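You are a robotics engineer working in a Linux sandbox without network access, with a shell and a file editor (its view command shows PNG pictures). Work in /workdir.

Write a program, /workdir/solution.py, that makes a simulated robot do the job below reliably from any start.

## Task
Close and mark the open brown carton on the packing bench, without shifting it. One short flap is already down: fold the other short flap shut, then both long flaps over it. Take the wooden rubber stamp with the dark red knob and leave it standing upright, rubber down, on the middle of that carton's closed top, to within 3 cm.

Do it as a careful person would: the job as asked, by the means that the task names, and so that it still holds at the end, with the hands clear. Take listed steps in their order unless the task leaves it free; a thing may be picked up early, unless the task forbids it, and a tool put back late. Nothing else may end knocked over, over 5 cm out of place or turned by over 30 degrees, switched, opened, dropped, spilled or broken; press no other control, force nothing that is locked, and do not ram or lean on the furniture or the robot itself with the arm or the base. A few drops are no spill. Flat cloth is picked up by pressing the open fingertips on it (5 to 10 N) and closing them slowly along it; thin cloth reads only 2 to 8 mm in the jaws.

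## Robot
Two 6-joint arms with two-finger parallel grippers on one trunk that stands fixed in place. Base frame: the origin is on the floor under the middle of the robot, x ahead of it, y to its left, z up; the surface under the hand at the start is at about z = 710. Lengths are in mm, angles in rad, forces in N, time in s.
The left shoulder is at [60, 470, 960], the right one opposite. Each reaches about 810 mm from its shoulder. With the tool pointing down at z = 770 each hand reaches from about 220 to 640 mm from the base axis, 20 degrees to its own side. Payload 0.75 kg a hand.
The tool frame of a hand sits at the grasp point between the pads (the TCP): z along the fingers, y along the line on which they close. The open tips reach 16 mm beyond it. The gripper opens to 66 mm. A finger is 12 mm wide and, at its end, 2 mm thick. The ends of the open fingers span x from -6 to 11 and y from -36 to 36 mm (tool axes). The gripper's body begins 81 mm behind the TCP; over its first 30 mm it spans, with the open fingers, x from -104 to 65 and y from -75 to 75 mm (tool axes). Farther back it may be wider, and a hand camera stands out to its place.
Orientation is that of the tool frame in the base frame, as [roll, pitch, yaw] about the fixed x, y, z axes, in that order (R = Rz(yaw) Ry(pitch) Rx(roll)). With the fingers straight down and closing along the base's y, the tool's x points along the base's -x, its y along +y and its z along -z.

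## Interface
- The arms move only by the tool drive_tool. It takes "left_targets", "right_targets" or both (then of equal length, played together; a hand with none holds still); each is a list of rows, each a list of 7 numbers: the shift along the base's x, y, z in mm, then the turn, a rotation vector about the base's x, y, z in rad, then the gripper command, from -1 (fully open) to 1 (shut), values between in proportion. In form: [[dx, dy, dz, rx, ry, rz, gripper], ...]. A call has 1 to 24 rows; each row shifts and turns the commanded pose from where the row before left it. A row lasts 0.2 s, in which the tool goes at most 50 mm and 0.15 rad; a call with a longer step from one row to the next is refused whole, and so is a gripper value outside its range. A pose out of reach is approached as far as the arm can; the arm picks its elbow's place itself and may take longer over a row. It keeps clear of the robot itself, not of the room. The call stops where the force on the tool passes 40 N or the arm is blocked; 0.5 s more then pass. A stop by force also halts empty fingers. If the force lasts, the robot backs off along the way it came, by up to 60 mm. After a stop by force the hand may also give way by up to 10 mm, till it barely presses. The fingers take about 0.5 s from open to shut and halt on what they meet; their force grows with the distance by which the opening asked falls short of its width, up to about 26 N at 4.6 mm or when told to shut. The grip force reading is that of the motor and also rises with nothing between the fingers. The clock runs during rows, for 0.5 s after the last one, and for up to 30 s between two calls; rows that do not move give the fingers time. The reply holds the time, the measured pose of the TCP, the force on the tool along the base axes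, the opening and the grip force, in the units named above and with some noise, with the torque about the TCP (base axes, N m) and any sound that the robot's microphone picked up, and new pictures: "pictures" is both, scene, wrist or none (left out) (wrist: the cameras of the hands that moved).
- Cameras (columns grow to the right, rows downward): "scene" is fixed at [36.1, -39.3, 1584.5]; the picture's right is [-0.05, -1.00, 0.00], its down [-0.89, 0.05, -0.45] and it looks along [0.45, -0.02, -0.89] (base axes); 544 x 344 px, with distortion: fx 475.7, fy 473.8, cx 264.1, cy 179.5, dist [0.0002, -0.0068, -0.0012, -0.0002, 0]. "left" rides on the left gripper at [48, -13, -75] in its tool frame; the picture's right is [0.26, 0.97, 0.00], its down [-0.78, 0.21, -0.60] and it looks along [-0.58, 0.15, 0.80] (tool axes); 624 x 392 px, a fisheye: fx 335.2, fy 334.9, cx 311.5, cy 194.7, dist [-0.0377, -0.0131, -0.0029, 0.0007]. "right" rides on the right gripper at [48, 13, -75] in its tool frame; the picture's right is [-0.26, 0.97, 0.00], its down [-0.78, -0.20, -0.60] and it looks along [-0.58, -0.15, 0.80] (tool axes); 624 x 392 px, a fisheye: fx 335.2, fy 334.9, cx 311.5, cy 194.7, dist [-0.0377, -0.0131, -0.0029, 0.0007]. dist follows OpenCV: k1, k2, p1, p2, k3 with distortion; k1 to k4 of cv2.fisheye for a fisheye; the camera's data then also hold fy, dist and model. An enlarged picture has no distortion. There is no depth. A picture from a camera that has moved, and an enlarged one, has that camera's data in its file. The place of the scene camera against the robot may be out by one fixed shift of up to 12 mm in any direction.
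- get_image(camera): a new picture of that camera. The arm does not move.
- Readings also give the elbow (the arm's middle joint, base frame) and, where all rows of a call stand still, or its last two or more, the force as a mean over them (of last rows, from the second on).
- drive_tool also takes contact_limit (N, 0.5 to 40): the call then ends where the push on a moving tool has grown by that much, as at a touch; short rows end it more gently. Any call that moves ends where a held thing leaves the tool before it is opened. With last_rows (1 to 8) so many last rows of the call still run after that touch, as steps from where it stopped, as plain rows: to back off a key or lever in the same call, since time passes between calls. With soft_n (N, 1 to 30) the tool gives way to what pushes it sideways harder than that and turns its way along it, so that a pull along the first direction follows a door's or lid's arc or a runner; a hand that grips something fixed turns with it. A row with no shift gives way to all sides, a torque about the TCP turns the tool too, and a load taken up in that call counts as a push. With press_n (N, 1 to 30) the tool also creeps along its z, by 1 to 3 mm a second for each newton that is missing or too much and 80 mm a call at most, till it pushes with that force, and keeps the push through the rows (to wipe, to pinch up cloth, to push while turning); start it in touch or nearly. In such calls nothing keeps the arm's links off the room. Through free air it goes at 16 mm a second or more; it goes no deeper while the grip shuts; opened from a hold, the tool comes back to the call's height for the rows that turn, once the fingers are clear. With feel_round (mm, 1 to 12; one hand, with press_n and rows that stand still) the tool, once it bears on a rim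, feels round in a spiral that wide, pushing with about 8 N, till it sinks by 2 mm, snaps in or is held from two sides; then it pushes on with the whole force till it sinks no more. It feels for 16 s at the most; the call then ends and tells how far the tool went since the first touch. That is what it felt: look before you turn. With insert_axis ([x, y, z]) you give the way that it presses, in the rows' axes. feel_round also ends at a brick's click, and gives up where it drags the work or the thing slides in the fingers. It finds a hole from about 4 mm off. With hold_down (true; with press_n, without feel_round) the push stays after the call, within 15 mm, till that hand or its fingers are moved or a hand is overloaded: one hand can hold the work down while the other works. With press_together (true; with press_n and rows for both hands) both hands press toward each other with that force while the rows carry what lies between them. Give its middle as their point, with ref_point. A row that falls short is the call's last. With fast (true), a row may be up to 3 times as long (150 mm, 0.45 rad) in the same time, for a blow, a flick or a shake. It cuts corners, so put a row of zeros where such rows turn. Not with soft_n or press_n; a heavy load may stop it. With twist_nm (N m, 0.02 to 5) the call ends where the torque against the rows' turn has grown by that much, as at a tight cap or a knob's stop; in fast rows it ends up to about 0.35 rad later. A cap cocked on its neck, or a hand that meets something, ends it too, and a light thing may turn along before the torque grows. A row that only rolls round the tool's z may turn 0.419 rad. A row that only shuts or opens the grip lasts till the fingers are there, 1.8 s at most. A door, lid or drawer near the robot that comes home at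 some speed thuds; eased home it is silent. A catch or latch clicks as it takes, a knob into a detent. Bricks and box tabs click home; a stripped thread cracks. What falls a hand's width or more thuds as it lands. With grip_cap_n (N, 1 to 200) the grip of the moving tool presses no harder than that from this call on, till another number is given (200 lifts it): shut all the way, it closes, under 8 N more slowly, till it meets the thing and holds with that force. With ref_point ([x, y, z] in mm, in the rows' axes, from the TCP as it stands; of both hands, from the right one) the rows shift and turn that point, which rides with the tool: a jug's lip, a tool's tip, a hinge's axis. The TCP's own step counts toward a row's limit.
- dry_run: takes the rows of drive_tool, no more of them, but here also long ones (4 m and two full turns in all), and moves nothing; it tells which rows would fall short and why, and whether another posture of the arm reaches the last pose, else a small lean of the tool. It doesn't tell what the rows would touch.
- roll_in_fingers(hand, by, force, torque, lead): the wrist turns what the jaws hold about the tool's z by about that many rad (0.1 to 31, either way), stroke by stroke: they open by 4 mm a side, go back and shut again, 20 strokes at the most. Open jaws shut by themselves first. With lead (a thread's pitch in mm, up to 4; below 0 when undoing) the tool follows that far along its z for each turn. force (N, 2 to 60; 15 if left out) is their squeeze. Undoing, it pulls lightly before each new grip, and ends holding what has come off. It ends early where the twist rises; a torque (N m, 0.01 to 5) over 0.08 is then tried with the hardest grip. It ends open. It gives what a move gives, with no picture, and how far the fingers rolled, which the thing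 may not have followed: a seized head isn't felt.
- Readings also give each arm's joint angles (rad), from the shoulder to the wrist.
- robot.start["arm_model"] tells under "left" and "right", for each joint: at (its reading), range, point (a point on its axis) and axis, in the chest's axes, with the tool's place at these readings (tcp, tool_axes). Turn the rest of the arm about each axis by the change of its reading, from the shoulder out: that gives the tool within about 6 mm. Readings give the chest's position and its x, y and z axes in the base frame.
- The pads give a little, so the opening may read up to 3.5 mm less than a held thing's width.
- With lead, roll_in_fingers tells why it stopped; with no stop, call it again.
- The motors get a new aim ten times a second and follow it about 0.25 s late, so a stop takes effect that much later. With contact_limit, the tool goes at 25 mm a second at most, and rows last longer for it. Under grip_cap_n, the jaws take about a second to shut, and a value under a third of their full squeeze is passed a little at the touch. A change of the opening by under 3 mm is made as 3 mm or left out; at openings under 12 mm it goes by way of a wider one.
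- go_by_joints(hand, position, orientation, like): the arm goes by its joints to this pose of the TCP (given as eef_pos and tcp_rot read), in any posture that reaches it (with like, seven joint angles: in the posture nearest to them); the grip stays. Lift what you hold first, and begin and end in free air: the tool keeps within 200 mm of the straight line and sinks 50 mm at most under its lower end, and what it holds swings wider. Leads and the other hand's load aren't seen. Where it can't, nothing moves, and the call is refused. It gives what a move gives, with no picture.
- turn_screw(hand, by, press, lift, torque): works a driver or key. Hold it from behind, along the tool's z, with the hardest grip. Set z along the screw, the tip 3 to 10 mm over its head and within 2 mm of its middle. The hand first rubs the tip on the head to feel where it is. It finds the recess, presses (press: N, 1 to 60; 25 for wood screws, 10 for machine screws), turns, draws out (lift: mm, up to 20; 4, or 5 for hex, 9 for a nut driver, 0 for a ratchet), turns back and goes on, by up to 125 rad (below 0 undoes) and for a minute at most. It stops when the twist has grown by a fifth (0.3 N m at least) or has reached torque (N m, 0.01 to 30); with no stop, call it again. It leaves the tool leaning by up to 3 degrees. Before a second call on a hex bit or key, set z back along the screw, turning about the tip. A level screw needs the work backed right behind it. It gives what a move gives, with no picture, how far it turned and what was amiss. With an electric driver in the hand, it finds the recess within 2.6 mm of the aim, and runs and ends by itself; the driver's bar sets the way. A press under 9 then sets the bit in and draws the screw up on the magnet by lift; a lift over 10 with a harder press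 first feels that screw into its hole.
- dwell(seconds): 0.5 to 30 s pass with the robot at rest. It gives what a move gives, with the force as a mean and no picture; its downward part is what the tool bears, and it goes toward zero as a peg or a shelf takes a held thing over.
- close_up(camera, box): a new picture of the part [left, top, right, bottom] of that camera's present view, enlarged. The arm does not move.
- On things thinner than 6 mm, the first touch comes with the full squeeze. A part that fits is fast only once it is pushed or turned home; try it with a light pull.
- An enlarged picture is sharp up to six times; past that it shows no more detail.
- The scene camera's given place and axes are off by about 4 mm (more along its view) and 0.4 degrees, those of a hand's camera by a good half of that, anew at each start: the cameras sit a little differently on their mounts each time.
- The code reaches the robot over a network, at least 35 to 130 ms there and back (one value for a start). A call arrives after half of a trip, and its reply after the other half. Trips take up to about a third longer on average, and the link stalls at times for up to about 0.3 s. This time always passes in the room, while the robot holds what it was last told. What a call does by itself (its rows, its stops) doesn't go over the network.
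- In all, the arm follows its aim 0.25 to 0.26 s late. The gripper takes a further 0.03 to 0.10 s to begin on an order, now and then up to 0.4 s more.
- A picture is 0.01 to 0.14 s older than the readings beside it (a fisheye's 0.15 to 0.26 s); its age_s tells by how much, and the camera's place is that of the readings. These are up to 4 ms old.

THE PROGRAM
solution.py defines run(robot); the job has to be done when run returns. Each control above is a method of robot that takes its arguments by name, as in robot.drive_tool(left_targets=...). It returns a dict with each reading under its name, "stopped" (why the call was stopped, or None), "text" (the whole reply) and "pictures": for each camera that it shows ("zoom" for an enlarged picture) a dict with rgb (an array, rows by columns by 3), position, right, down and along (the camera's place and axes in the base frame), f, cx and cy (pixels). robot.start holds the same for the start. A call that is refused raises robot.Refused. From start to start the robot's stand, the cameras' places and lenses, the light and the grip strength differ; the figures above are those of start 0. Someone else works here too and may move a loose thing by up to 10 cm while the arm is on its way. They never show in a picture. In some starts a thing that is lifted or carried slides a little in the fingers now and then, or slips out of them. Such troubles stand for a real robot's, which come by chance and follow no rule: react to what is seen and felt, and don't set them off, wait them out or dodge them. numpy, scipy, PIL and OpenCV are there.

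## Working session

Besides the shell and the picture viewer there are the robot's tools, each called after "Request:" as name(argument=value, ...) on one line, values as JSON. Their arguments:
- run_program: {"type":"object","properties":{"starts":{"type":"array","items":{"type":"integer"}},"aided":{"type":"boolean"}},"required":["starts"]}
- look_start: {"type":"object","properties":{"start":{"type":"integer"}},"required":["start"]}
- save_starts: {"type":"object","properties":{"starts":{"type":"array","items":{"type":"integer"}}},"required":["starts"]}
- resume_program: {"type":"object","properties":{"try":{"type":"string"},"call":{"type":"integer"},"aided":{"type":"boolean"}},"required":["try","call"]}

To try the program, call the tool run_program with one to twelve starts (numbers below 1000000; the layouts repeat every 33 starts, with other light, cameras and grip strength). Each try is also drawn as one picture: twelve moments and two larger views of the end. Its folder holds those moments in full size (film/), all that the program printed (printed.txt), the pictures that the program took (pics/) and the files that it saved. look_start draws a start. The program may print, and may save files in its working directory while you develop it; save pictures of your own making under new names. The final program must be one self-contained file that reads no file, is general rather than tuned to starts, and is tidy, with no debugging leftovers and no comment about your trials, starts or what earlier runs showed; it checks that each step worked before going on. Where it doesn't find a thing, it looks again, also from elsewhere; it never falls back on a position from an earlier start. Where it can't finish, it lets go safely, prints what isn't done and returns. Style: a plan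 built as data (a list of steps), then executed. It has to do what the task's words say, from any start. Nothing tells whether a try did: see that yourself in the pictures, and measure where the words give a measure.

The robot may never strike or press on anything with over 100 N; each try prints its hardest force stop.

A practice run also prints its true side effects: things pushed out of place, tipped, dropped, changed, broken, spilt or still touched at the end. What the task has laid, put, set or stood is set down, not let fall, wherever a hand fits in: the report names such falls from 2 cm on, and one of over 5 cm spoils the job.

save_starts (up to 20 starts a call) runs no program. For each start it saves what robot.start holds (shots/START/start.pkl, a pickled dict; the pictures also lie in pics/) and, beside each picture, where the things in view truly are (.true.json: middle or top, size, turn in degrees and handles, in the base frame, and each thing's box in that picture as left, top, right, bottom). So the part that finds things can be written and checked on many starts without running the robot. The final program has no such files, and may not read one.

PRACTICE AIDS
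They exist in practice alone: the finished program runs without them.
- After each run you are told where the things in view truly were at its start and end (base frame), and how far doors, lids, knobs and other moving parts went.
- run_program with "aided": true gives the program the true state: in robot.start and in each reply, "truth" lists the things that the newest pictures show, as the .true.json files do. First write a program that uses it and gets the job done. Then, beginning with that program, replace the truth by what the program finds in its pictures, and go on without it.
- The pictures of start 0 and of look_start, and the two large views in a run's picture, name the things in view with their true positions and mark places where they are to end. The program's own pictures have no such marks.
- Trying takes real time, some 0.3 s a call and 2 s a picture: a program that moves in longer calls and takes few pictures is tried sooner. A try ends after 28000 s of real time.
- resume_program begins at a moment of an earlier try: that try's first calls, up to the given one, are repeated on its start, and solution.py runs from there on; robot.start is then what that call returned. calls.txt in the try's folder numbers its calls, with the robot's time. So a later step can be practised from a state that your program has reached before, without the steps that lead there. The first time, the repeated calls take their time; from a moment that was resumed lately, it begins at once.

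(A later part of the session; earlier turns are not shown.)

Request:
run_program(starts=[100,101,102,103,104,105,106,107,108,109,110,111], aided=true)

```text
start 100: the program ran to its end; ended at 341 s after 277 calls; force stops 6, the hardest at 44 N; side effects: stamp tipped; picture: runs/009_start100/film.png
truly, at the start (base frame, mm): packing carton right flap middle [420.0, 16.0, 866.0], turned to 5.0 degrees (shut -90.0, open 60.0); packing carton back flap middle [479.0, 100.0, 870.0], turned to 4.0 degrees (shut -90.0, open 60.0); packing carton front flap middle [360.0, 100.0, 870.0], turned to 6.0 degrees (shut -90.0, open 60.0); rubber stamp middle [364.0, -148.0, 761.0], turned -90.0 degrees; packing carton middle [420.0, 100.0, 773.0], turned -90.0 degrees; ink pad middle [400.0, -148.0, 718.0], turned -90.0 degrees; packing carton left flap middle [420.0, 153.0, 837.0], turned to -90.0 degrees (shut -90.0, open 60.0); jar candle middle [420.0, 100.0, 761.0], turned -90.0 degrees
truly, at the end (base frame, mm): packing carton right flap middle [420.0, 47.0, 837.0], turned to -90.0 degrees (shut -90.0, open 60.0); packing carton back flap middle [449.0, 101.0, 842.0], turned to -90.0 degrees (shut -90.0, open 60.0); packing carton front flap middle [391.0, 100.0, 842.0], turned to -90.0 degrees (shut -90.0, open 60.0); rubber stamp middle [396.0, -291.0, 724.0], turned 8.0 degrees; packing carton middle [420.0, 101.0, 773.0], turned -90.0 degrees; packing carton left flap middle [420.0, 154.0, 837.0], turned to -90.0 degrees (shut -90.0, open 60.0); ink pad middle [390.0, -165.0, 718.0], turned -94.0 degrees; jar candle middle [420.0, 101.0, 761.0], turned -90.0 degrees
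truly, parts that move: packing carton right flap turns from -90 (shut) to 60 (open) degrees: 5 at the start, -90 to 5 on the way, -90 at the end; packing carton back flap turns from -90 (shut) to 60 (open) degrees: 4 at the start, -90 to 4.1 on the way, -90 at the end; packing carton front flap turns from -90 (shut) to 60 (open) degrees: 6 at the start, -90 to 6 on the way, -90 at the end; packing carton left flap turns from -90 (shut) to 60 (open) degrees: -90 at the start, -90 to -90 on the way, -90 at the end; sheet end turns from -120 (shut) to 120 (open) degrees: 0 at the start, 0 to 0 on the way, 0 at the end; sheet end turns from -120 (shut) to 120 (open) degrees: 0 at the start, 0 to 0 on the way, 0 at the end; sheet end turns from -120 (shut) to 120 (open) degrees: 0 at the start, 0 to 0 on the way, 0 at the end
Setback: the left arm was stopped: stopped in row 3 (left hand): the force on the tool passed its limit at 40 N (the readings are from after the stop); the commanded pose is now the measured one
While clearing the hands: the left arm was stopped: stopped in row 1 (left hand): the force on the tool passed its limit at 40 N (the readings are from after the stop); the commanded pose is now the measured one
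Setback: the right arm was stopped: stopped in row 12 (right hand): the held thing left the tool; the commanded pose is now the measured one
Setback: the right arm was stopped: stopped in row 5 (right hand): the force on the tool passed its limit at 40 N (the readings are from after the stop); the commanded pose is now the measured one
Setback: the right arm was stopped: stopped in row 5 (right hand): the force on the tool passed its limit at 42 N (the readings are from after the stop); the commanded pose is now the measured one
Setback: the right arm was stopped: stopped in row 5 (right hand): the force on the tool passed its limit at 40 N (the readings are from after the stop); the commanded pose is now the measured one
Setback: the right arm was stopped: stopped in row 2 (right hand): the force on the tool passed its limit at 44 N (the readings are from after the stop); the commanded pose is now the measured one
Not done: stand the stamp on the middle of the top

start 101: the program ran to its end; ended at 175 s after 148 calls; force stops 0; side effects: none; picture: runs/009_start101/film.png
truly, at the start (base frame, mm): packing carton right flap middle [420.0, -35.0, 866.0], turned to 5.0 degrees (shut -90.0, open 60.0); packing carton back flap middle [479.0, 50.0, 870.0], turned to 4.0 degrees (shut -90.0, open 60.0); packing carton front flap middle [360.0, 50.0, 870.0], turned to 6.0 degrees (shut -90.0, open 60.0); rubber stamp middle [364.0, -198.0, 761.0], turned -90.0 degrees; packing carton middle [420.0, 50.0, 773.0], turned -90.0 degrees; packing carton left flap middle [420.0, 103.0, 837.0], turned to -90.0 degrees (shut -90.0, open 60.0); jar candle middle [420.0, 50.0, 761.0], turned -90.0 degrees; ink pad middle [400.0, -198.0, 718.0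], turned -90.0 degrees
truly, at the end (base frame, mm): packing carton right flap middle [421.0, -3.0, 837.0], turned to -90.0 degrees (shut -90.0, open 60.0); packing carton back flap middle [450.0, 50.0, 842.0], turned to -90.0 degrees (shut -90.0, open 60.0); packing carton front flap middle [392.0, 50.0, 842.0], turned to -90.0 degrees (shut -90.0, open 60.0); rubber stamp middle [423.0, 47.0, 881.0], turned -138.0 degrees; packing carton middle [421.0, 50.0, 773.0], turned -90.0 degrees; packing carton left flap middle [420.0, 104.0, 837.0], turned to -90.0 degrees (shut -90.0, open 60.0); ink pad middle [400.0, -198.0, 718.0], turned -90.0 degrees
truly, parts that move: packing carton right flap turns from -90 (shut) to 60 (open) degrees: 5 at the start, -90 to 5 on the way, -90 at the end; packing carton back flap turns from -90 (shut) to 60 (open) degrees: 4 at the start, -90 to 4.1 on the way, -90 at the end; packing carton front flap turns from -90 (shut) to 60 (open) degrees: 6 at the start, -90 to 6 on the way, -90 at the end; packing carton left flap turns from -90 (shut) to 60 (open) degrees: -90 at the start, -90 to -90 on the way, -90 at the end; sheet end turns from -120 (shut) to 120 (open) degrees: 0 at the start, 0 to 0 on the way, 0 at the end
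The carton is shut, and the stamp stands 6 mm from the middle of its top.

start 102: the program ran to its end; ended at 159 s after 135 calls; force stops 0; side effects: none; picture: runs/009_start102/film.png
truly, at the start (base frame, mm): packing carton right flap middle [420.0, -85.0, 866.0], turned to 5.0 degrees (shut -90.0, open 60.0); packing carton back flap middle [479.0, 0.0, 870.0], turned to 4.0 degrees (shut -90.0, open 60.0); packing carton front flap middle [360.0, 0.0, 870.0], turned to 6.0 degrees (shut -90.0, open 60.0); rubber stamp middle [364.0, -248.0, 761.0], turned -90.0 degrees; packing carton middle [420.0, 0.0, 773.0], turned -90.0 degrees; packing carton left flap middle [420.0, 53.0, 837.0], turned to -90.0 degrees (shut -90.0, open 60.0); ink pad middle [400.0, -248.0, 718.0], turned -90.0 degrees; jar candle middle [420.0, 0.0, 761.0], turned -90.0 degrees; paper strip middle [715.0, -267.0, 711.0], its own corners [[695.0, -262.0, 710.0], [732.0, -277.0, 710.0], [735.0, -272.0, 710.0], [698.0, -257.0, 710.0]], 100% lying open
truly, at the end (base frame, mm): packing carton right flap middle [421.0, -52.0, 837.0], turned to -90.0 degrees (shut -90.0, open 60.0); packing carton back flap middle [450.0, 1.0, 842.0], turned to -90.0 degrees (shut -90.0, open 60.0); packing carton front flap middle [392.0, 1.0, 842.0], turned to -90.0 degrees (shut -90.0, open 60.0); rubber stamp middle [427.0, 6.0, 881.0], turned -111.0 degrees; packing carton middle [421.0, 1.0, 773.0], turned -90.0 degrees; ink pad middle [400.0, -248.0, 718.0], turned -90.0 degrees; packing carton left flap middle [421.0, 55.0, 837.0], turned to -90.0 degrees (shut -90.0, open 60.0); dispatch card middle [480.0, 550.0, 710.0], turned -87.0 degrees
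truly, parts that move: packing carton right flap turns from -90 (shut) to 60 (open) degrees: 5 at the start, -90 to 5 on the way, -90 at the end; packing carton back flap turns from -90 (shut) to 60 (open) degrees: 4 at the start, -90 to 4.1 on the way, -90 at the end; packing carton front flap turns from -90 (shut) to 60 (open) degrees: 6 at the start, -90 to 6 on the way, -90 at the end; packing carton left flap turns from -90 (shut) to 60 (open) degrees: -90 at the start, -90 to -90 on the way, -90 at the end
The carton is shut, and the stamp stands 8 mm from the middle of its top.

start 103: the program ran to its end; ended at 178 s after 145 calls; force stops 0; side effects: none; picture: runs/009_start103/film.png
truly, at the start (base frame, mm): packing carton right flap middle [420.0, 15.0, 866.0], turned to 5.0 degrees (shut -90.0, open 60.0); packing carton back flap middle [479.0, 100.0, 870.0], turned to 4.0 degrees (shut -90.0, open 60.0); packing carton front flap middle [360.0, 100.0, 870.0], turned to 6.0 degrees (shut -90.0, open 60.0); rubber stamp middle [364.0, -148.0, 761.0], turned -90.0 degrees; packing carton middle [420.0, 100.0, 773.0], turned -90.0 degrees; packing carton left flap middle [420.0, 153.0, 837.0], turned to -90.0 degrees (shut -90.0, open 60.0); ink pad middle [400.0, -148.0, 718.0], turned -90.0 degrees; jar candle middle [420.0, 100.0, 761.0], turned -90.0 degrees
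truly, at the end (base frame, mm): packing carton right flap middle [420.0, 47.0, 837.0], turned to -90.0 degrees (shut -90.0, open 60.0); packing carton back flap middle [449.0, 100.0, 842.0], turned to -90.0 degrees (shut -90.0, open 60.0); packing carton front flap middle [391.0, 100.0, 842.0], turned to -90.0 degrees (shut -90.0, open 60.0); rubber stamp middle [435.0, 106.0, 881.0], turned -113.0 degrees; packing carton middle [420.0, 100.0, 773.0], turned -90.0 degrees; packing carton left flap middle [420.0, 154.0, 837.0], turned to -90.0 degrees (shut -90.0, open 60.0); ink pad middle [400.0, -148.0, 718.0], turned -90.0 degrees
truly, parts that move: packing carton right flap turns from -90 (shut) to 60 (open) degrees: 5 at the start, -90 to 5 on the way, -90 at the end; packing carton back flap turns from -90 (shut) to 60 (open) degrees: 4 at the start, -90 to 4.1 on the way, -90 at the end; packing carton front flap turns from -90 (shut) to 60 (open) degrees: 6 at the start, -90 to 6 on the way, -90 at the end; packing carton left flap turns from -90 (shut) to 60 (open) degrees: -90 at the start, -90 to -90 on the way, -90 at the end
The carton is shut, and the stamp stands 16 mm from the middle of its top.

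start 104: the program ran to its end; ended at 182 s after 145 calls; force stops 0; side effects: none; picture: runs/009_start104/film.png
truly, at the start (base frame, mm): packing carton right flap middle [420.0, -35.0, 866.0], turned to 5.0 degrees (shut -90.0, open 60.0); packing carton back flap middle [479.0, 50.0, 870.0], turned to 4.0 degrees (shut -90.0, open 60.0); packing carton front flap middle [360.0, 50.0, 870.0], turned to 6.0 degrees (shut -90.0, open 60.0); rubber stamp middle [364.0, -198.0, 761.0], turned -90.0 degrees; packing carton middle [420.0, 50.0, 773.0], turned -90.0 degrees; packing carton left flap middle [420.0, 103.0, 837.0], turned to -90.0 degrees (shut -90.0, open 60.0); jar candle middle [420.0, 50.0, 761.0], turned -90.0 degrees; ink pad middle [400.0, -198.0, 718.0], turned -90.0 degrees
truly, at the end (base frame, mm): packing carton right flap middle [420.0, -3.0, 837.0], turned to -90.0 degrees (shut -90.0, open 60.0); packing carton back flap middle [449.0, 50.0, 842.0], turned to -90.0 degrees (shut -90.0, open 60.0); packing carton front flap middle [391.0, 50.0, 842.0], turned to -90.0 degrees (shut -90.0, open 60.0); rubber stamp middle [416.0, 58.0, 881.0], turned -122.0 degrees; packing carton middle [420.0, 50.0, 773.0], turned -90.0 degrees; packing carton left flap middle [420.0, 104.0, 837.0], turned to -90.0 degrees (shut -90.0, open 60.0); ink pad middle [400.0, -198.0, 718.0], turned -90.0 degrees
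truly, parts that move: packing carton right flap turns from -90 (shut) to 60 (open) degrees: 5 at the start, -90 to 5 on the way, -90 at the end; packing carton back flap turns from -90 (shut) to 60 (open) degrees: 4 at the start, -90 to 4.1 on the way, -90 at the end; packing carton front flap turns from -90 (shut) to 60 (open) degrees: 6 at the start, -90 to 6 on the way, -90 at the end; packing carton left flap turns from -90 (shut) to 60 (open) degrees: -90 at the start, -90 to -90 on the way, -90 at the end
The carton is shut, and the stamp stands 8 mm from the middle of its top.

start 105: the program ran to its end; ended at 172 s after 146 calls; force stops 0; side effects: none; picture: runs/009_start105/film.png
truly, at the start (base frame, mm): packing carton right flap middle [420.0, -85.0, 866.0], turned to 5.0 degrees (shut -90.0, open 60.0); packing carton back flap middle [479.0, 0.0, 870.0], turned to 4.0 degrees (shut -90.0, open 60.0); packing carton front flap middle [360.0, 0.0, 870.0], turned to 6.0 degrees (shut -90.0, open 60.0); rubber stamp middle [364.0, -248.0, 761.0], turned -90.0 degrees; packing carton middle [420.0, 0.0, 773.0], turned -90.0 degrees; packing carton left flap middle [420.0, 53.0, 837.0], turned to -90.0 degrees (shut -90.0, open 60.0); jar candle middle [420.0, 0.0, 761.0], turned -90.0 degrees; ink pad middle [400.0, -248.0, 718.0], turned -90.0 degrees
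truly, at the end (base frame, mm): packing carton right flap middle [420.0, -53.0, 837.0], turned to -90.0 degrees (shut -90.0, open 60.0); packing carton back flap middle [449.0, 0.0, 842.0], turned to -90.0 degrees (shut -90.0, open 60.0); packing carton front flap middle [391.0, 0.0, 842.0], turned to -90.0 degrees (shut -90.0, open 60.0); rubber stamp middle [432.0, 1.0, 881.0], turned -112.0 degrees; packing carton middle [420.0, 0.0, 773.0], turned -90.0 degrees; ink pad middle [400.0, -248.0, 718.0], turned -90.0 degrees; packing carton left flap middle [420.0, 54.0, 837.0], turned to -90.0 degrees (shut -90.0, open 60.0); dispatch card middle [480.0, 550.0, 710.0], turned -87.0 degrees
truly, parts that move: packing carton right flap turns from -90 (shut) to 60 (open) degrees: 5 at the start, -90 to 5 on the way, -90 at the end; packing carton back flap turns from -90 (shut) to 60 (open) degrees: 4 at the start, -90 to 4.1 on the way, -90 at the end; packing carton front flap turns from -90 (shut) to 60 (open) degrees: 6 at the start, -90 to 6 on the way, -90 at the end; packing carton left flap turns from -90 (shut) to 60 (open) degrees: -90 at the start, -90 to -90 on the way, -90 at the end
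The carton is shut, and the stamp stands 13 mm from the middle of its top.

start 106: the program ran to its end; ended at 181 s after 152 calls; force stops 0; side effects: none; picture: runs/009_start106/film.png
truly, at the start (base frame, mm): packing carton right flap middle [420.0, 16.0, 866.0], turned to 5.0 degrees (shut -90.0, open 60.0); packing carton back flap middle [479.0, 100.0, 870.0], turned to 4.0 degrees (shut -90.0, open 60.0); packing carton front flap middle [360.0, 100.0, 870.0], turned to 6.0 degrees (shut -90.0, open 60.0); rubber stamp middle [364.0, -148.0, 761.0], turned -90.0 degrees; packing carton middle [420.0, 100.0, 773.0], turned -90.0 degrees; packing carton left flap middle [420.0, 153.0, 837.0], turned to -90.0 degrees (shut -90.0, open 60.0); ink pad middle [400.0, -148.0, 718.0], turned -90.0 degrees; jar candle middle [420.0, 100.0, 761.0], turned -90.0 degrees
truly, at the end (base frame, mm): packing carton right flap middle [420.0, 46.0, 837.0], turned to -90.0 degrees (shut -90.0, open 60.0); packing carton back flap middle [449.0, 100.0, 842.0], turned to -90.0 degrees (shut -90.0, open 60.0); packing carton front flap middle [391.0, 100.0, 842.0], turned to -90.0 degrees (shut -90.0, open 60.0); rubber stamp middle [439.0, 106.0, 881.0], turned -98.0 degrees; packing carton middle [420.0, 100.0, 773.0], turned -90.0 degrees; packing carton left flap middle [420.0, 153.0, 837.0], turned to -90.0 degrees (shut -90.0, open 60.0); ink pad middle [400.0, -148.0, 718.0], turned -90.0 degrees; jar candle middle [420.0, 100.0, 761.0], turned -90.0 degrees
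truly, parts that move: packing carton right flap turns from -90 (shut) to 60 (open) degrees: 5 at the start, -90 to 5 on the way, -90 at the end; packing carton back flap turns from -90 (shut) to 60 (open) degrees: 4 at the start, -90 to 4.1 on the way, -90 at the end; packing carton front flap turns from -90 (shut) to 60 (open) degrees: 6 at the start, -90 to 6 on the way, -90 at the end; packing carton left flap turns from -90 (shut) to 60 (open) degrees: -90 at the start, -90 to -90 on the way, -90 at the end
The carton is shut, and the stamp stands 19 mm from the middle of its top.

start 107: the program ran to its end; ended at 177 s after 148 calls; force stops 0; side effects: none; picture: runs/009_start107/film.png
truly, at the start (base frame, mm): packing carton right flap middle [420.0, -35.0, 866.0], turned to 5.0 degrees (shut -90.0, open 60.0); packing carton back flap middle [479.0, 50.0, 870.0], turned to 4.0 degrees (shut -90.0, open 60.0); packing carton front flap middle [360.0, 50.0, 870.0], turned to 6.0 degrees (shut -90.0, open 60.0); rubber stamp middle [364.0, -198.0, 761.0], turned -90.0 degrees; packing carton middle [420.0, 50.0, 773.0], turned -90.0 degrees; packing carton left flap middle [420.0, 103.0, 837.0], turned to -90.0 degrees (shut -90.0, open 60.0); ink pad middle [400.0, -198.0, 718.0], turned -90.0 degrees; jar candle middle [420.0, 50.0, 761.0], turned -90.0 degrees
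truly, at the end (base frame, mm): packing carton right flap middle [420.0, -3.0, 837.0], turned to -90.0 degrees (shut -90.0, open 60.0); packing carton back flap middle [449.0, 51.0, 842.0], turned to -90.0 degrees (shut -90.0, open 60.0); packing carton front flap middle [391.0, 50.0, 842.0], turned to -90.0 degrees (shut -90.0, open 60.0); rubber stamp middle [423.0, 54.0, 881.0], turned -123.0 degrees; packing carton middle [420.0, 50.0, 773.0], turned -90.0 degrees; packing carton left flap middle [420.0, 104.0, 837.0], turned to -90.0 degrees (shut -90.0, open 60.0); ink pad middle [400.0, -198.0, 718.0], turned -90.0 degrees
truly, parts that move: packing carton right flap turns from -90 (shut) to 60 (open) degrees: 5 at the start, -90 to 5 on the way, -90 at the end; packing carton back flap turns from -90 (shut) to 60 (open) degrees: 4 at the start, -90 to 4.1 on the way, -90 at the end; packing carton front flap turns from -90 (shut) to 60 (open) degrees: 6 at the start, -90 to 6 on the way, -90 at the end; packing carton left flap turns from -90 (shut) to 60 (open) degrees: -90 at the start, -90 to -90 on the way, -90 at the end
The carton is shut, and the stamp stands 4 mm from the middle of its top.

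start 108: the program ran to its end; ended at 163 s after 137 calls; force stops 0; side effects: none; picture: runs/009_start108/film.png
truly, at the start (base frame, mm): packing carton right flap middle [420.0, -85.0, 866.0], turned to 5.0 degrees (shut -90.0, open 60.0); packing carton back flap middle [479.0, 0.0, 870.0], turned to 4.0 degrees (shut -90.0, open 60.0); packing carton front flap middle [360.0, 0.0, 870.0], turned to 6.0 degrees (shut -90.0, open 60.0); rubber stamp middle [364.0, -248.0, 761.0], turned -90.0 degrees; packing carton middle [420.0, 0.0, 773.0], turned -90.0 degrees; packing carton left flap middle [420.0, 53.0, 837.0], turned to -90.0 degrees (shut -90.0, open 60.0); jar candle middle [420.0, 0.0, 761.0], turned -90.0 degrees; ink pad middle [400.0, -248.0, 718.0], turned -90.0 degrees
truly, at the end (base frame, mm): packing carton right flap middle [422.0, -52.0, 837.0], turned to -90.0 degrees (shut -90.0, open 60.0); packing carton back flap middle [450.0, 2.0, 842.0], turned to -90.0 degrees (shut -90.0, open 60.0); packing carton front flap middle [392.0, 2.0, 842.0], turned to -90.0 degrees (shut -90.0, open 60.0); rubber stamp middle [422.0, 4.0, 881.0], turned -112.0 degrees; packing carton middle [421.0, 2.0, 773.0], turned -90.0 degrees; ink pad middle [400.0, -248.0, 718.0], turned -90.0 degrees; packing carton left flap middle [421.0, 55.0, 837.0], turned to -90.0 degrees (shut -90.0, open 60.0); dispatch card middle [480.0, 550.0, 710.0], turned -87.0 degrees
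truly, parts that move: packing carton right flap turns from -90 (shut) to 60 (open) degrees: 5 at the start, -90 to 5 on the way, -90 at the end; packing carton back flap turns from -90 (shut) to 60 (open) degrees: 4 at the start, -90 to 4.1 on the way, -90 at the end; packing carton front flap turns from -90 (shut) to 60 (open) degrees: 6 at the start, -90 to 6 on the way, -90 at the end; packing carton left flap turns from -90 (shut) to 60 (open) degrees: -90 at the start, -90 to -90 on the way, -90 at the end
The carton is shut, and the stamp stands 3 mm from the middle of its top.

start 109: the program ran to its end; ended at 331 s after 265 calls; force stops 2, the hardest at 40 N; side effects: stamp tipped; stamp on the floor; stamp was dropped, not set down; picture: runs/009_start109/film.png
truly, at the start (base frame, mm): packing carton right flap middle [420.0, 16.0, 866.0], turned to 5.0 degrees (shut -90.0, open 60.0); packing carton back flap middle [479.0, 100.0, 870.0], turned to 4.0 degrees (shut -90.0, open 60.0); packing carton front flap middle [360.0, 100.0, 870.0], turned to 6.0 degrees (shut -90.0, open 60.0); rubber stamp middle [364.0, -148.0, 761.0], turned -90.0 degrees; packing carton middle [420.0, 100.0, 773.0], turned -90.0 degrees; ink pad middle [400.0, -148.0, 718.0], turned -90.0 degrees; packing carton left flap middle [420.0, 153.0, 837.0], turned to -90.0 degrees (shut -90.0, open 60.0); jar candle middle [420.0, 100.0, 761.0], turned -90.0 degrees
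truly, at the end (base frame, mm): packing carton right flap middle [421.0, 48.0, 837.0], turned to -90.0 degrees (shut -90.0, open 60.0); packing carton back flap middle [450.0, 101.0, 842.0], turned to -90.0 degrees (shut -90.0, open 60.0); packing carton front flap middle [392.0, 101.0, 842.0], turned to -90.0 degrees (shut -90.0, open 60.0); rubber stamp middle [205.0, -522.0, 22.0], turned 82.0 degrees; packing carton middle [421.0, 101.0, 773.0], turned -90.0 degrees; packing carton left flap middle [420.0, 155.0, 837.0], turned to -90.0 degrees (shut -90.0, open 60.0); ink pad middle [401.0, -147.0, 718.0], turned -89.0 degrees
truly, parts that move: packing carton right flap turns from -90 (shut) to 60 (open) degrees: 5 at the start, -90 to 5 on the way, -90 at the end; packing carton back flap turns from -90 (shut) to 60 (open) degrees: 4 at the start, -90 to 4.1 on the way, -90 at the end; packing carton front flap turns from -90 (shut) to 60 (open) degrees: 6 at the start, -90 to 6 on the way, -90 at the end; packing carton left flap turns from -90 (shut) to 60 (open) degrees: -90 at the start, -90 to -90 on the way, -90 at the end
Setback: the left arm was stopped: stopped in row 3 (left hand): the force on the tool passed its limit at 40 N (the readings are from after the stop); the commanded pose is now the measured one
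While clearing the hands: the left arm was stopped: stopped in row 1 (left hand): the force on the tool passed its limit at 40 N (the readings are from after the stop); the commanded pose is now the measured one
Setback: the stamp is not to be seen
Setback: no hand can take the stamp where it is
Setback: no hand can take the stamp where it is
Setback: the stamp is not to be seen
Setback: no hand can take the stamp where it is
Not done: stand the stamp on the middle of the top

start 110: the program ran to its end; ended at 180 s after 148 calls; force stops 0; side effects: none; picture: runs/009_start110/film.png
truly, at the start (base frame, mm): packing carton right flap middle [420.0, -35.0, 866.0], turned to 5.0 degrees (shut -90.0, open 60.0); packing carton back flap middle [479.0, 50.0, 870.0], turned to 4.0 degrees (shut -90.0, open 60.0); packing carton front flap middle [360.0, 50.0, 870.0], turned to 6.0 degrees (shut -90.0, open 60.0); rubber stamp middle [364.0, -198.0, 761.0], turned -90.0 degrees; packing carton middle [420.0, 50.0, 773.0], turned -90.0 degrees; packing carton left flap middle [420.0, 103.0, 837.0], turned to -90.0 degrees (shut -90.0, open 60.0); jar candle middle [420.0, 50.0, 761.0], turned -90.0 degrees; ink pad middle [400.0, -198.0, 718.0], turned -90.0 degrees
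truly, at the end (base frame, mm): packing carton right flap middle [421.0, -3.0, 837.0], turned to -90.0 degrees (shut -90.0, open 60.0); packing carton back flap middle [450.0, 51.0, 842.0], turned to -90.0 degrees (shut -90.0, open 60.0); packing carton front flap middle [392.0, 51.0, 842.0], turned to -90.0 degrees (shut -90.0, open 60.0); rubber stamp middle [418.0, 57.0, 881.0], turned -131.0 degrees; packing carton middle [421.0, 51.0, 773.0], turned -90.0 degrees; packing carton left flap middle [421.0, 104.0, 837.0], turned to -90.0 degrees (shut -90.0, open 60.0); ink pad middle [400.0, -198.0, 718.0], turned -90.0 degrees
truly, parts that move: packing carton right flap turns from -90 (shut) to 60 (open) degrees: 5 at the start, -90 to 5 on the way, -90 at the end; packing carton back flap turns from -90 (shut) to 60 (open) degrees: 4 at the start, -90 to 4.1 on the way, -90 at the end; packing carton front flap turns from -90 (shut) to 60 (open) degrees: 6 at the start, -90 to 6 on the way, -90 at the end; packing carton left flap turns from -90 (shut) to 60 (open) degrees: -90 at the start, -90 to -90 on the way, -90 at the end
The carton is shut, and the stamp stands 6 mm from the middle of its top.

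start 111: the program ran to its end; ended at 168 s after 139 calls; force stops 0; side effects: none; picture: runs/009_start111/film.png
truly, at the start (base frame, mm): packing carton right flap middle [420.0, -85.0, 866.0], turned to 5.0 degrees (shut -90.0, open 60.0); packing carton back flap middle [479.0, 0.0, 870.0], turned to 4.0 degrees (shut -90.0, open 60.0); packing carton front flap middle [360.0, 0.0, 870.0], turned to 6.0 degrees (shut -90.0, open 60.0); rubber stamp middle [364.0, -248.0, 761.0], turned -90.0 degrees; packing carton middle [420.0, 0.0, 773.0], turned -90.0 degrees; packing carton left flap middle [420.0, 53.0, 837.0], turned to -90.0 degrees (shut -90.0, open 60.0); jar candle middle [420.0, 0.0, 761.0], turned -90.0 degrees; ink pad middle [400.0, -248.0, 718.0], turned -90.0 degrees
truly, at the end (base frame, mm): packing carton right flap middle [421.0, -54.0, 837.0], turned to -90.0 degrees (shut -90.0, open 60.0); packing carton back flap middle [450.0, 0.0, 842.0], turned to -90.0 degrees (shut -90.0, open 60.0); packing carton front flap middle [392.0, 0.0, 842.0], turned to -90.0 degrees (shut -90.0, open 60.0); rubber stamp middle [429.0, 10.0, 881.0], turned -106.0 degrees; packing carton middle [421.0, 0.0, 773.0], turned -90.0 degrees; ink pad middle [400.0, -248.0, 718.0], turned -90.0 degrees; packing carton left flap middle [421.0, 53.0, 837.0], turned to -90.0 degrees (shut -90.0, open 60.0); dispatch card middle [480.0, 550.0, 710.0], turned -87.0 degrees
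truly, parts that move: packing carton right flap turns from -90 (shut) to 60 (open) degrees: 5 at the start, -90 to 5 on the way, -90 at the end; packing carton back flap turns from -90 (shut) to 60 (open) degrees: 4 at the start, -90 to 4.1 on the way, -90 at the end; packing carton front flap turns from -90 (shut) to 60 (open) degrees: 6 at the start, -90 to 6 on the way, -90 at the end; packing carton left flap turns from -90 (shut) to 60 (open) degrees: -90 at the start, -90 to -90 on the way, -90 at the end
The carton is shut, and the stamp stands 13 mm from the middle of its top.
```

```bash
cd /workdir && python3 dev/summ.py 009; for s in 100 109; do echo; n=$(grep -n "^choose_grasp" runs/009_start$s/rep.txt | head -1 | cut -d: -f1); tail -n +$n runs/009_start$s/rep.txt | grep -v "flap_misfit\|carton\|read_flaps" | head -24 | sed 's/b-90 f-90 l-90 r-90 C[^S]*//' | cut -c1-170; done
```

```text
100 C ['420.0, 101.0'] t341 Fmax 38 [('left', '-50', '40'), ('right', '53', '21'), ('right', '-81', '39'), ('right', '-81', '39'), ('right', '-81', '39'), ('right', '-81', '39')] ['+5/11N', '+2/11N', '+4/10N'] err [ -24. -392.] z724 tilt 88 miss [' None'] ['set_down TROUBLE the left arm was stopped: stopped in row 1 (left hand): the force on the ', 'take_stamp TROUBLE the right arm was stopped: stopped in row 5 (right hand): the force on ', 'take_stamp TROUBLE the right arm was stopped: stopped in row 5 (right hand): the force on ']
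101 C ['421.0, 50.0'] t175 Fmax 31 [('right', '110', '36')] ['+7/12N', '+5/13N', '+4/11N', '-1/11N'] err [ 2. -3.] z881 tilt 0 miss [' [ 3.8 -4.5 0. ]'] []
102 C ['421.0, 1.0'] t159 Fmax 26 [('right', '80', '24')] ['+4/14N', '+4/13N', '+7/11N', '+1/12N'] err [6. 5.] z881 tilt 0 miss [' [6.5 3.7 0. ]'] []
103 C ['420.0, 100.0'] t178 Fmax 28 [('left', '-50', '40')] ['+2/14N', '+4/12N', '+2/12N', '-4/12N'] err [15.  6.] z881 tilt 0 miss [' [15.4 5. 0. ]'] []
104 C ['420.0, 50.0'] t182 Fmax 28 [('right', '90', '32')] ['+6/11N', '+3/15N', '+6/10N', '+1/12N'] err [-4.  8.] z881 tilt 0 miss [' [-3.1 6.9 0. ]'] []
105 C ['420.0, 0.0'] t172 Fmax 29 [('right', '80', '24')] ['-1/12N', '-1/10N', '+3/8N', '+0/12N'] err [12.  1.] z881 tilt 0 miss [' [13.1 -0.6 0. ]'] []
106 C ['420.0, 100.0'] t181 Fmax 37 [('left', '-50', '36')] ['+3/10N', '+8/10N', '+5/13N', '-2/12N'] err [19.  6.] z881 tilt 0 miss [' [17.9 7.3 0. ]'] []
107 C ['420.0, 50.0'] t177 Fmax 30 [('right', '90', '28')] ['+1/14N', '+0/14N', '+3/12N', '-0/10N'] err [3. 4.] z881 tilt 0 miss [' [3.8 2.4 0. ]'] []
108 C ['421.0, 2.0'] t163 Fmax 25 [('right', '80', '20')] ['+5/14N', '+7/12N', '+10/10N', '+2/10N'] err [1. 2.] z881 tilt 0 miss [' [1.4 2.3 0. ]'] []
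109 C ['421.0, 101.0'] t331 Fmax 32 [('left', '-50', '36')] ['+6/15N', '-1/14N', '-0/12N'] err [-216. -623.] z22 tilt 107 miss [' None'] ['choose_grasp TROUBLE no hand can take the stamp where it is', 'choose_grasp TROUBLE no hand can take the stamp where it is', 'choose_grasp TROUBLE no hand can take the stamp where it is']
110 C ['421.0, 51.0'] t180 Fmax 27 [('right', '100', '32')] ['+3/12N', '-0/10N', '+2/12N', '+0/10N'] err [-3.  6.] z881 tilt 0 miss [' [-1.3 5.9 0. ]'] []
111 C ['421.0, 0.0'] t168 Fmax 31 [('right', '80', '20')] ['+3/8N', '+1/13N', '+8/10N', '-7/12N'] err [ 8. 10.] z881 tilt 0 miss [' [10.2 8.8 0. ]'] []

choose_grasp  Pose([ 366.7 -156. 781.6] z[ -1. -2. 100.])  -> left R(yaw -50 tilt 40 lean -50) R(yaw -70 tilt 40 lean -70)
#106 l 10 t120 [302.7 197.2 986.2] F [-8. 10.1 -2.7] op 65.6 j [-1. 53. 3.]  S[364.0, -148.0, 761.0]/-90/0
stamp_miss   -> None
survey  left -> None
#109 l 18 t125 [298.9 -71.4 841.5] F [ 1.8 -3.5 5.7] op 65.6 j [-39. 21. 53.]  S[364.0, -148.0, 761.0]/-90/0
fit_stamp -> Fit([ 369.2 -168.9 788.2] yaw 1 tilt 3 s0.89 m0.56 sh1.00)
fit_stamp -> Fit([ 367.7 -168.4 789.6] yaw 1 tilt 2 s0.88 m0.55 sh1.00)
#111 l 8 t127 [ 349.1 -143.6 813.9] F [-9.4 23. 2.7] op 65.6 j [-22. 30. 33.]  S[364.0, -148.0, 761.0]/-90/0
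#112 l 2 t128 [ 351.5 -148.1 823.6] F [-9.5 25.6 3.2] op 65.6 j [-20. 33. 31.]  S[364.0, -148.0, 761.0]/-90/0
#113 l 1 t129 [ 351.6 -148.3 823.7] F [-8.6 24.4 3.4] op 65.6 j [-20. 33. 31.]  S[364.0, -148.0, 761.0]/-90/0
fit_stamp -> Fit([ 366.8 -159.2 787.7] yaw -0 tilt 2 s1.11 m0.61 sh0.63)
#115 l 4 t130 [ 365.2 -159.5 788.8] F [-10.9 27.8 5.9] op 65.6 j [-19. 33. 29.]  S[364.0, -148.0, 761.0]/-90/0
#116 l 1 t131 [ 365.4 -159.8 788.9] F [-11.2 27.2 4.2] op 65.6 j [-19. 33. 29.]  S[364.0, -148.0, 761.0]/-90/0
fit_stamp -> Fit([ 368.4 -158.6 788.3] yaw -1 tilt 2 s0.98 m0.58 sh0.83)
#118 l 1 t132 [ 368.5 -158.4 788.8] F [ 0.3 -2.5 2.2] op 65.6 j [-19. 33. 28.]  S[364.0, -148.0, 761.0]/-90/0
#119 l 4 t134 [ 368.7 -159.1 788.2] F [ 7.2 -19.3 1.8] op 23.2 j [-19. 33. 28.]  S[366.0, -147.0, 762.0]/-92/0
take_stamp  left R(yaw -50 tilt 40 lean -50) Pose([ 366.7 -156. 781.6] z[ -1. -2. 100.]) -> Pose([ 368.4 -158.6 788.3] z[ 2. -2. 100.])
#120 l 10 t136 [ 368.3 -154.8 899.4] F [-0.8 2.3 -9.1] op 23.2 j [-13. 51. 21.]  S[364.0, -143.0, 873.0]/-92/2
#121 l 4 t138 [ 371.1 -164.4 958. ] F [-10.2 25.4 -4.1] op 23.2 j [-11. 61. 19.]  S[367.0, -154.0, 931.0]/-92/1
#122 l 3 t139 [ 368.5 -160.6 911.1] F [-2. 4.1 -1. ] op 23.2 j [-12. 55. 20.] stopped in row 3 (left hand): the force on the tool passed its limit at 40 N (the readings a
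#123 l 3 t141 [ 369.4 -160.9 960.1] F [-7.5 18.5 -2.4] op 23.2 j [-11. 65. 18.]  S[365.0, -150.0, 933.0]/-92/1
#124 l 1 t141 [ 368.5 -158.8 931. ] F [ 15.1 -35.4 0.5] op 23.2 j [-12. 57. 20.]  S[364.0, -148.0, 905.0]/-92/1
#125 l 1 t142 [ 368.4 -158.5 929.9] F [ 8.3 -20. 4. ] op 23.2 j [-12. 56. 20.] stopped in row 1 (left hand): the force on the tool passed its limit at 40 N (the readings 
set_down TROUBLE the left arm was stopped: stopped in row 1 (left hand): the force on the tool passed its limit at 40 N (the readings are from after the stop); the comman

choose_grasp  Pose([ 368.8 -143.4 775.8] z[ 3. 0. 100.])  -> left R(yaw -50 tilt 36 lean -50) R(yaw -60 tilt 36 lean -60)
#111 l 10 t132 [295.5 201.3 985.3] F [-7.8 10.6 -2.5] op 65.8 j [-1. 53. 5.]  S[364.0, -148.0, 761.0]/-90/0
stamp_miss   -> None
survey  left -> None
#114 l 18 t137 [303.2 -64.7 841.8] F [ 1.9 -3.3 5.8] op 65.8 j [-26. 24. 40.]  S[364.0, -148.0, 761.0]/-90/0
fit_stamp -> Fit([ 361.9 -157.4 786.7] yaw 1 tilt 2 s0.93 m0.56 sh1.00)
fit_stamp -> Fit([ 363.5 -156.8 785.4] yaw 2 tilt 3 s0.93 m0.56 sh1.00)
#116 l 8 t139 [ 340.3 -134.6 815.5] F [-10.4 24.4 2.3] op 65.8 j [-17. 35. 28.]  S[364.0, -148.0, 761.0]/-90/0
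#117 l 2 t140 [ 344.8 -137.9 822.1] F [-12. 25.9 2.4] op 65.8 j [-16. 36. 27.]  S[364.0, -148.0, 761.0]/-90/0
#118 l 1 t141 [ 344.9 -138. 822.2] F [-11.8 24.8 2.6] op 65.8 j [-16. 36. 27.]  S[364.0, -148.0, 761.0]/-90/0
fit_stamp -> Fit([ 359.7 -152.3 786.2] yaw 1 tilt 1 s1.06 m0.60 sh0.73)
#120 l 4 t143 [ 359.2 -150.2 787.9] F [-12.4 29.6 4.5] op 65.8 j [-15. 37. 25.]  S[364.0, -148.0, 761.0]/-90/0
#121 l 1 t144 [ 359.5 -150.6 788.1] F [-12.6 29.1 4.3] op 65.8 j [-15. 37. 25.]  S[364.0, -148.0, 761.0]/-90/0
fit_stamp -> Fit([ 357.7 -149.5 787.3] yaw 1 tilt 1 s1.05 m0.57 sh0.83)
#123 l 1 t145 [ 358.8 -148.4 783.9] F [ 4.8 -12.7 1.5] op 65.8 j [-15. 37. 26.]  S[364.0, -148.0, 761.0]/-90/0
#124 l 1 t146 [ 358.4 -147.9 783.4] F [ 9. -17.4 -1.6] op 65.8 j [-15. 37. 26.]  S[364.0, -148.0, 761.0]/-90/0
#125 l 1 t147 [ 355.5 -146.9 781.2] F [ 10.6 -22.3 -6.2] op 65.8 j [-15. 37. 26.]  S[364.0, -148.0, 761.0]/-90/0
#126 l 2 t148 [ 355.1 -145.1 782.1] F [-4.1 10.3 -5.1] op 65.8 j [-15. 39. 25.]  S[364.0, -148.0, 761.0]/-90/0
#127 l 1 t148 [ 357.8 -152.2 797.3] F [-8.5 22.3 -0.1] op 65.8 j [-14. 40. 25.]  S[364.0, -148.0, 761.0]/-90/0
#128 l 2 t150 [ 356.8 -150.7 791.1] F [ 7.8 -18.9 -1. ] op 65.8 j [-15. 39. 25.]  S[364.0, -148.0, 761.0]/-90/0
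#129 l 4 t151 [ 356.5 -149.4 787.7] F [ 6.1 -11.8 -0.6] op 25.3 j [-15. 38. 25.]  S[364.0, -148.0, 762.0]/-90/0
take_stamp  left R(yaw -50 tilt 36 lean -50) Pose([ 368.8 -143.4 775.8] z[ 3. 0. 100.]) -> Pose([ 357.7 -149.5 787.3] z[ 2. -0. 100.])
#130 l 10 t154 [ 359.1 -151.5 908.8] F [-1.9 8.6 -8.1] op 25.3 j [-11. 59. 19.]  S[364.0, -151.0, 883.0]/-91/2
#131 l 4 t155 [ 361.3 -157. 960.9] F [-5. 12.7 0.1] op 24.6 j [-10. 70. 17.]  S[365.0, -159.0, 936.0]/-93/7
```

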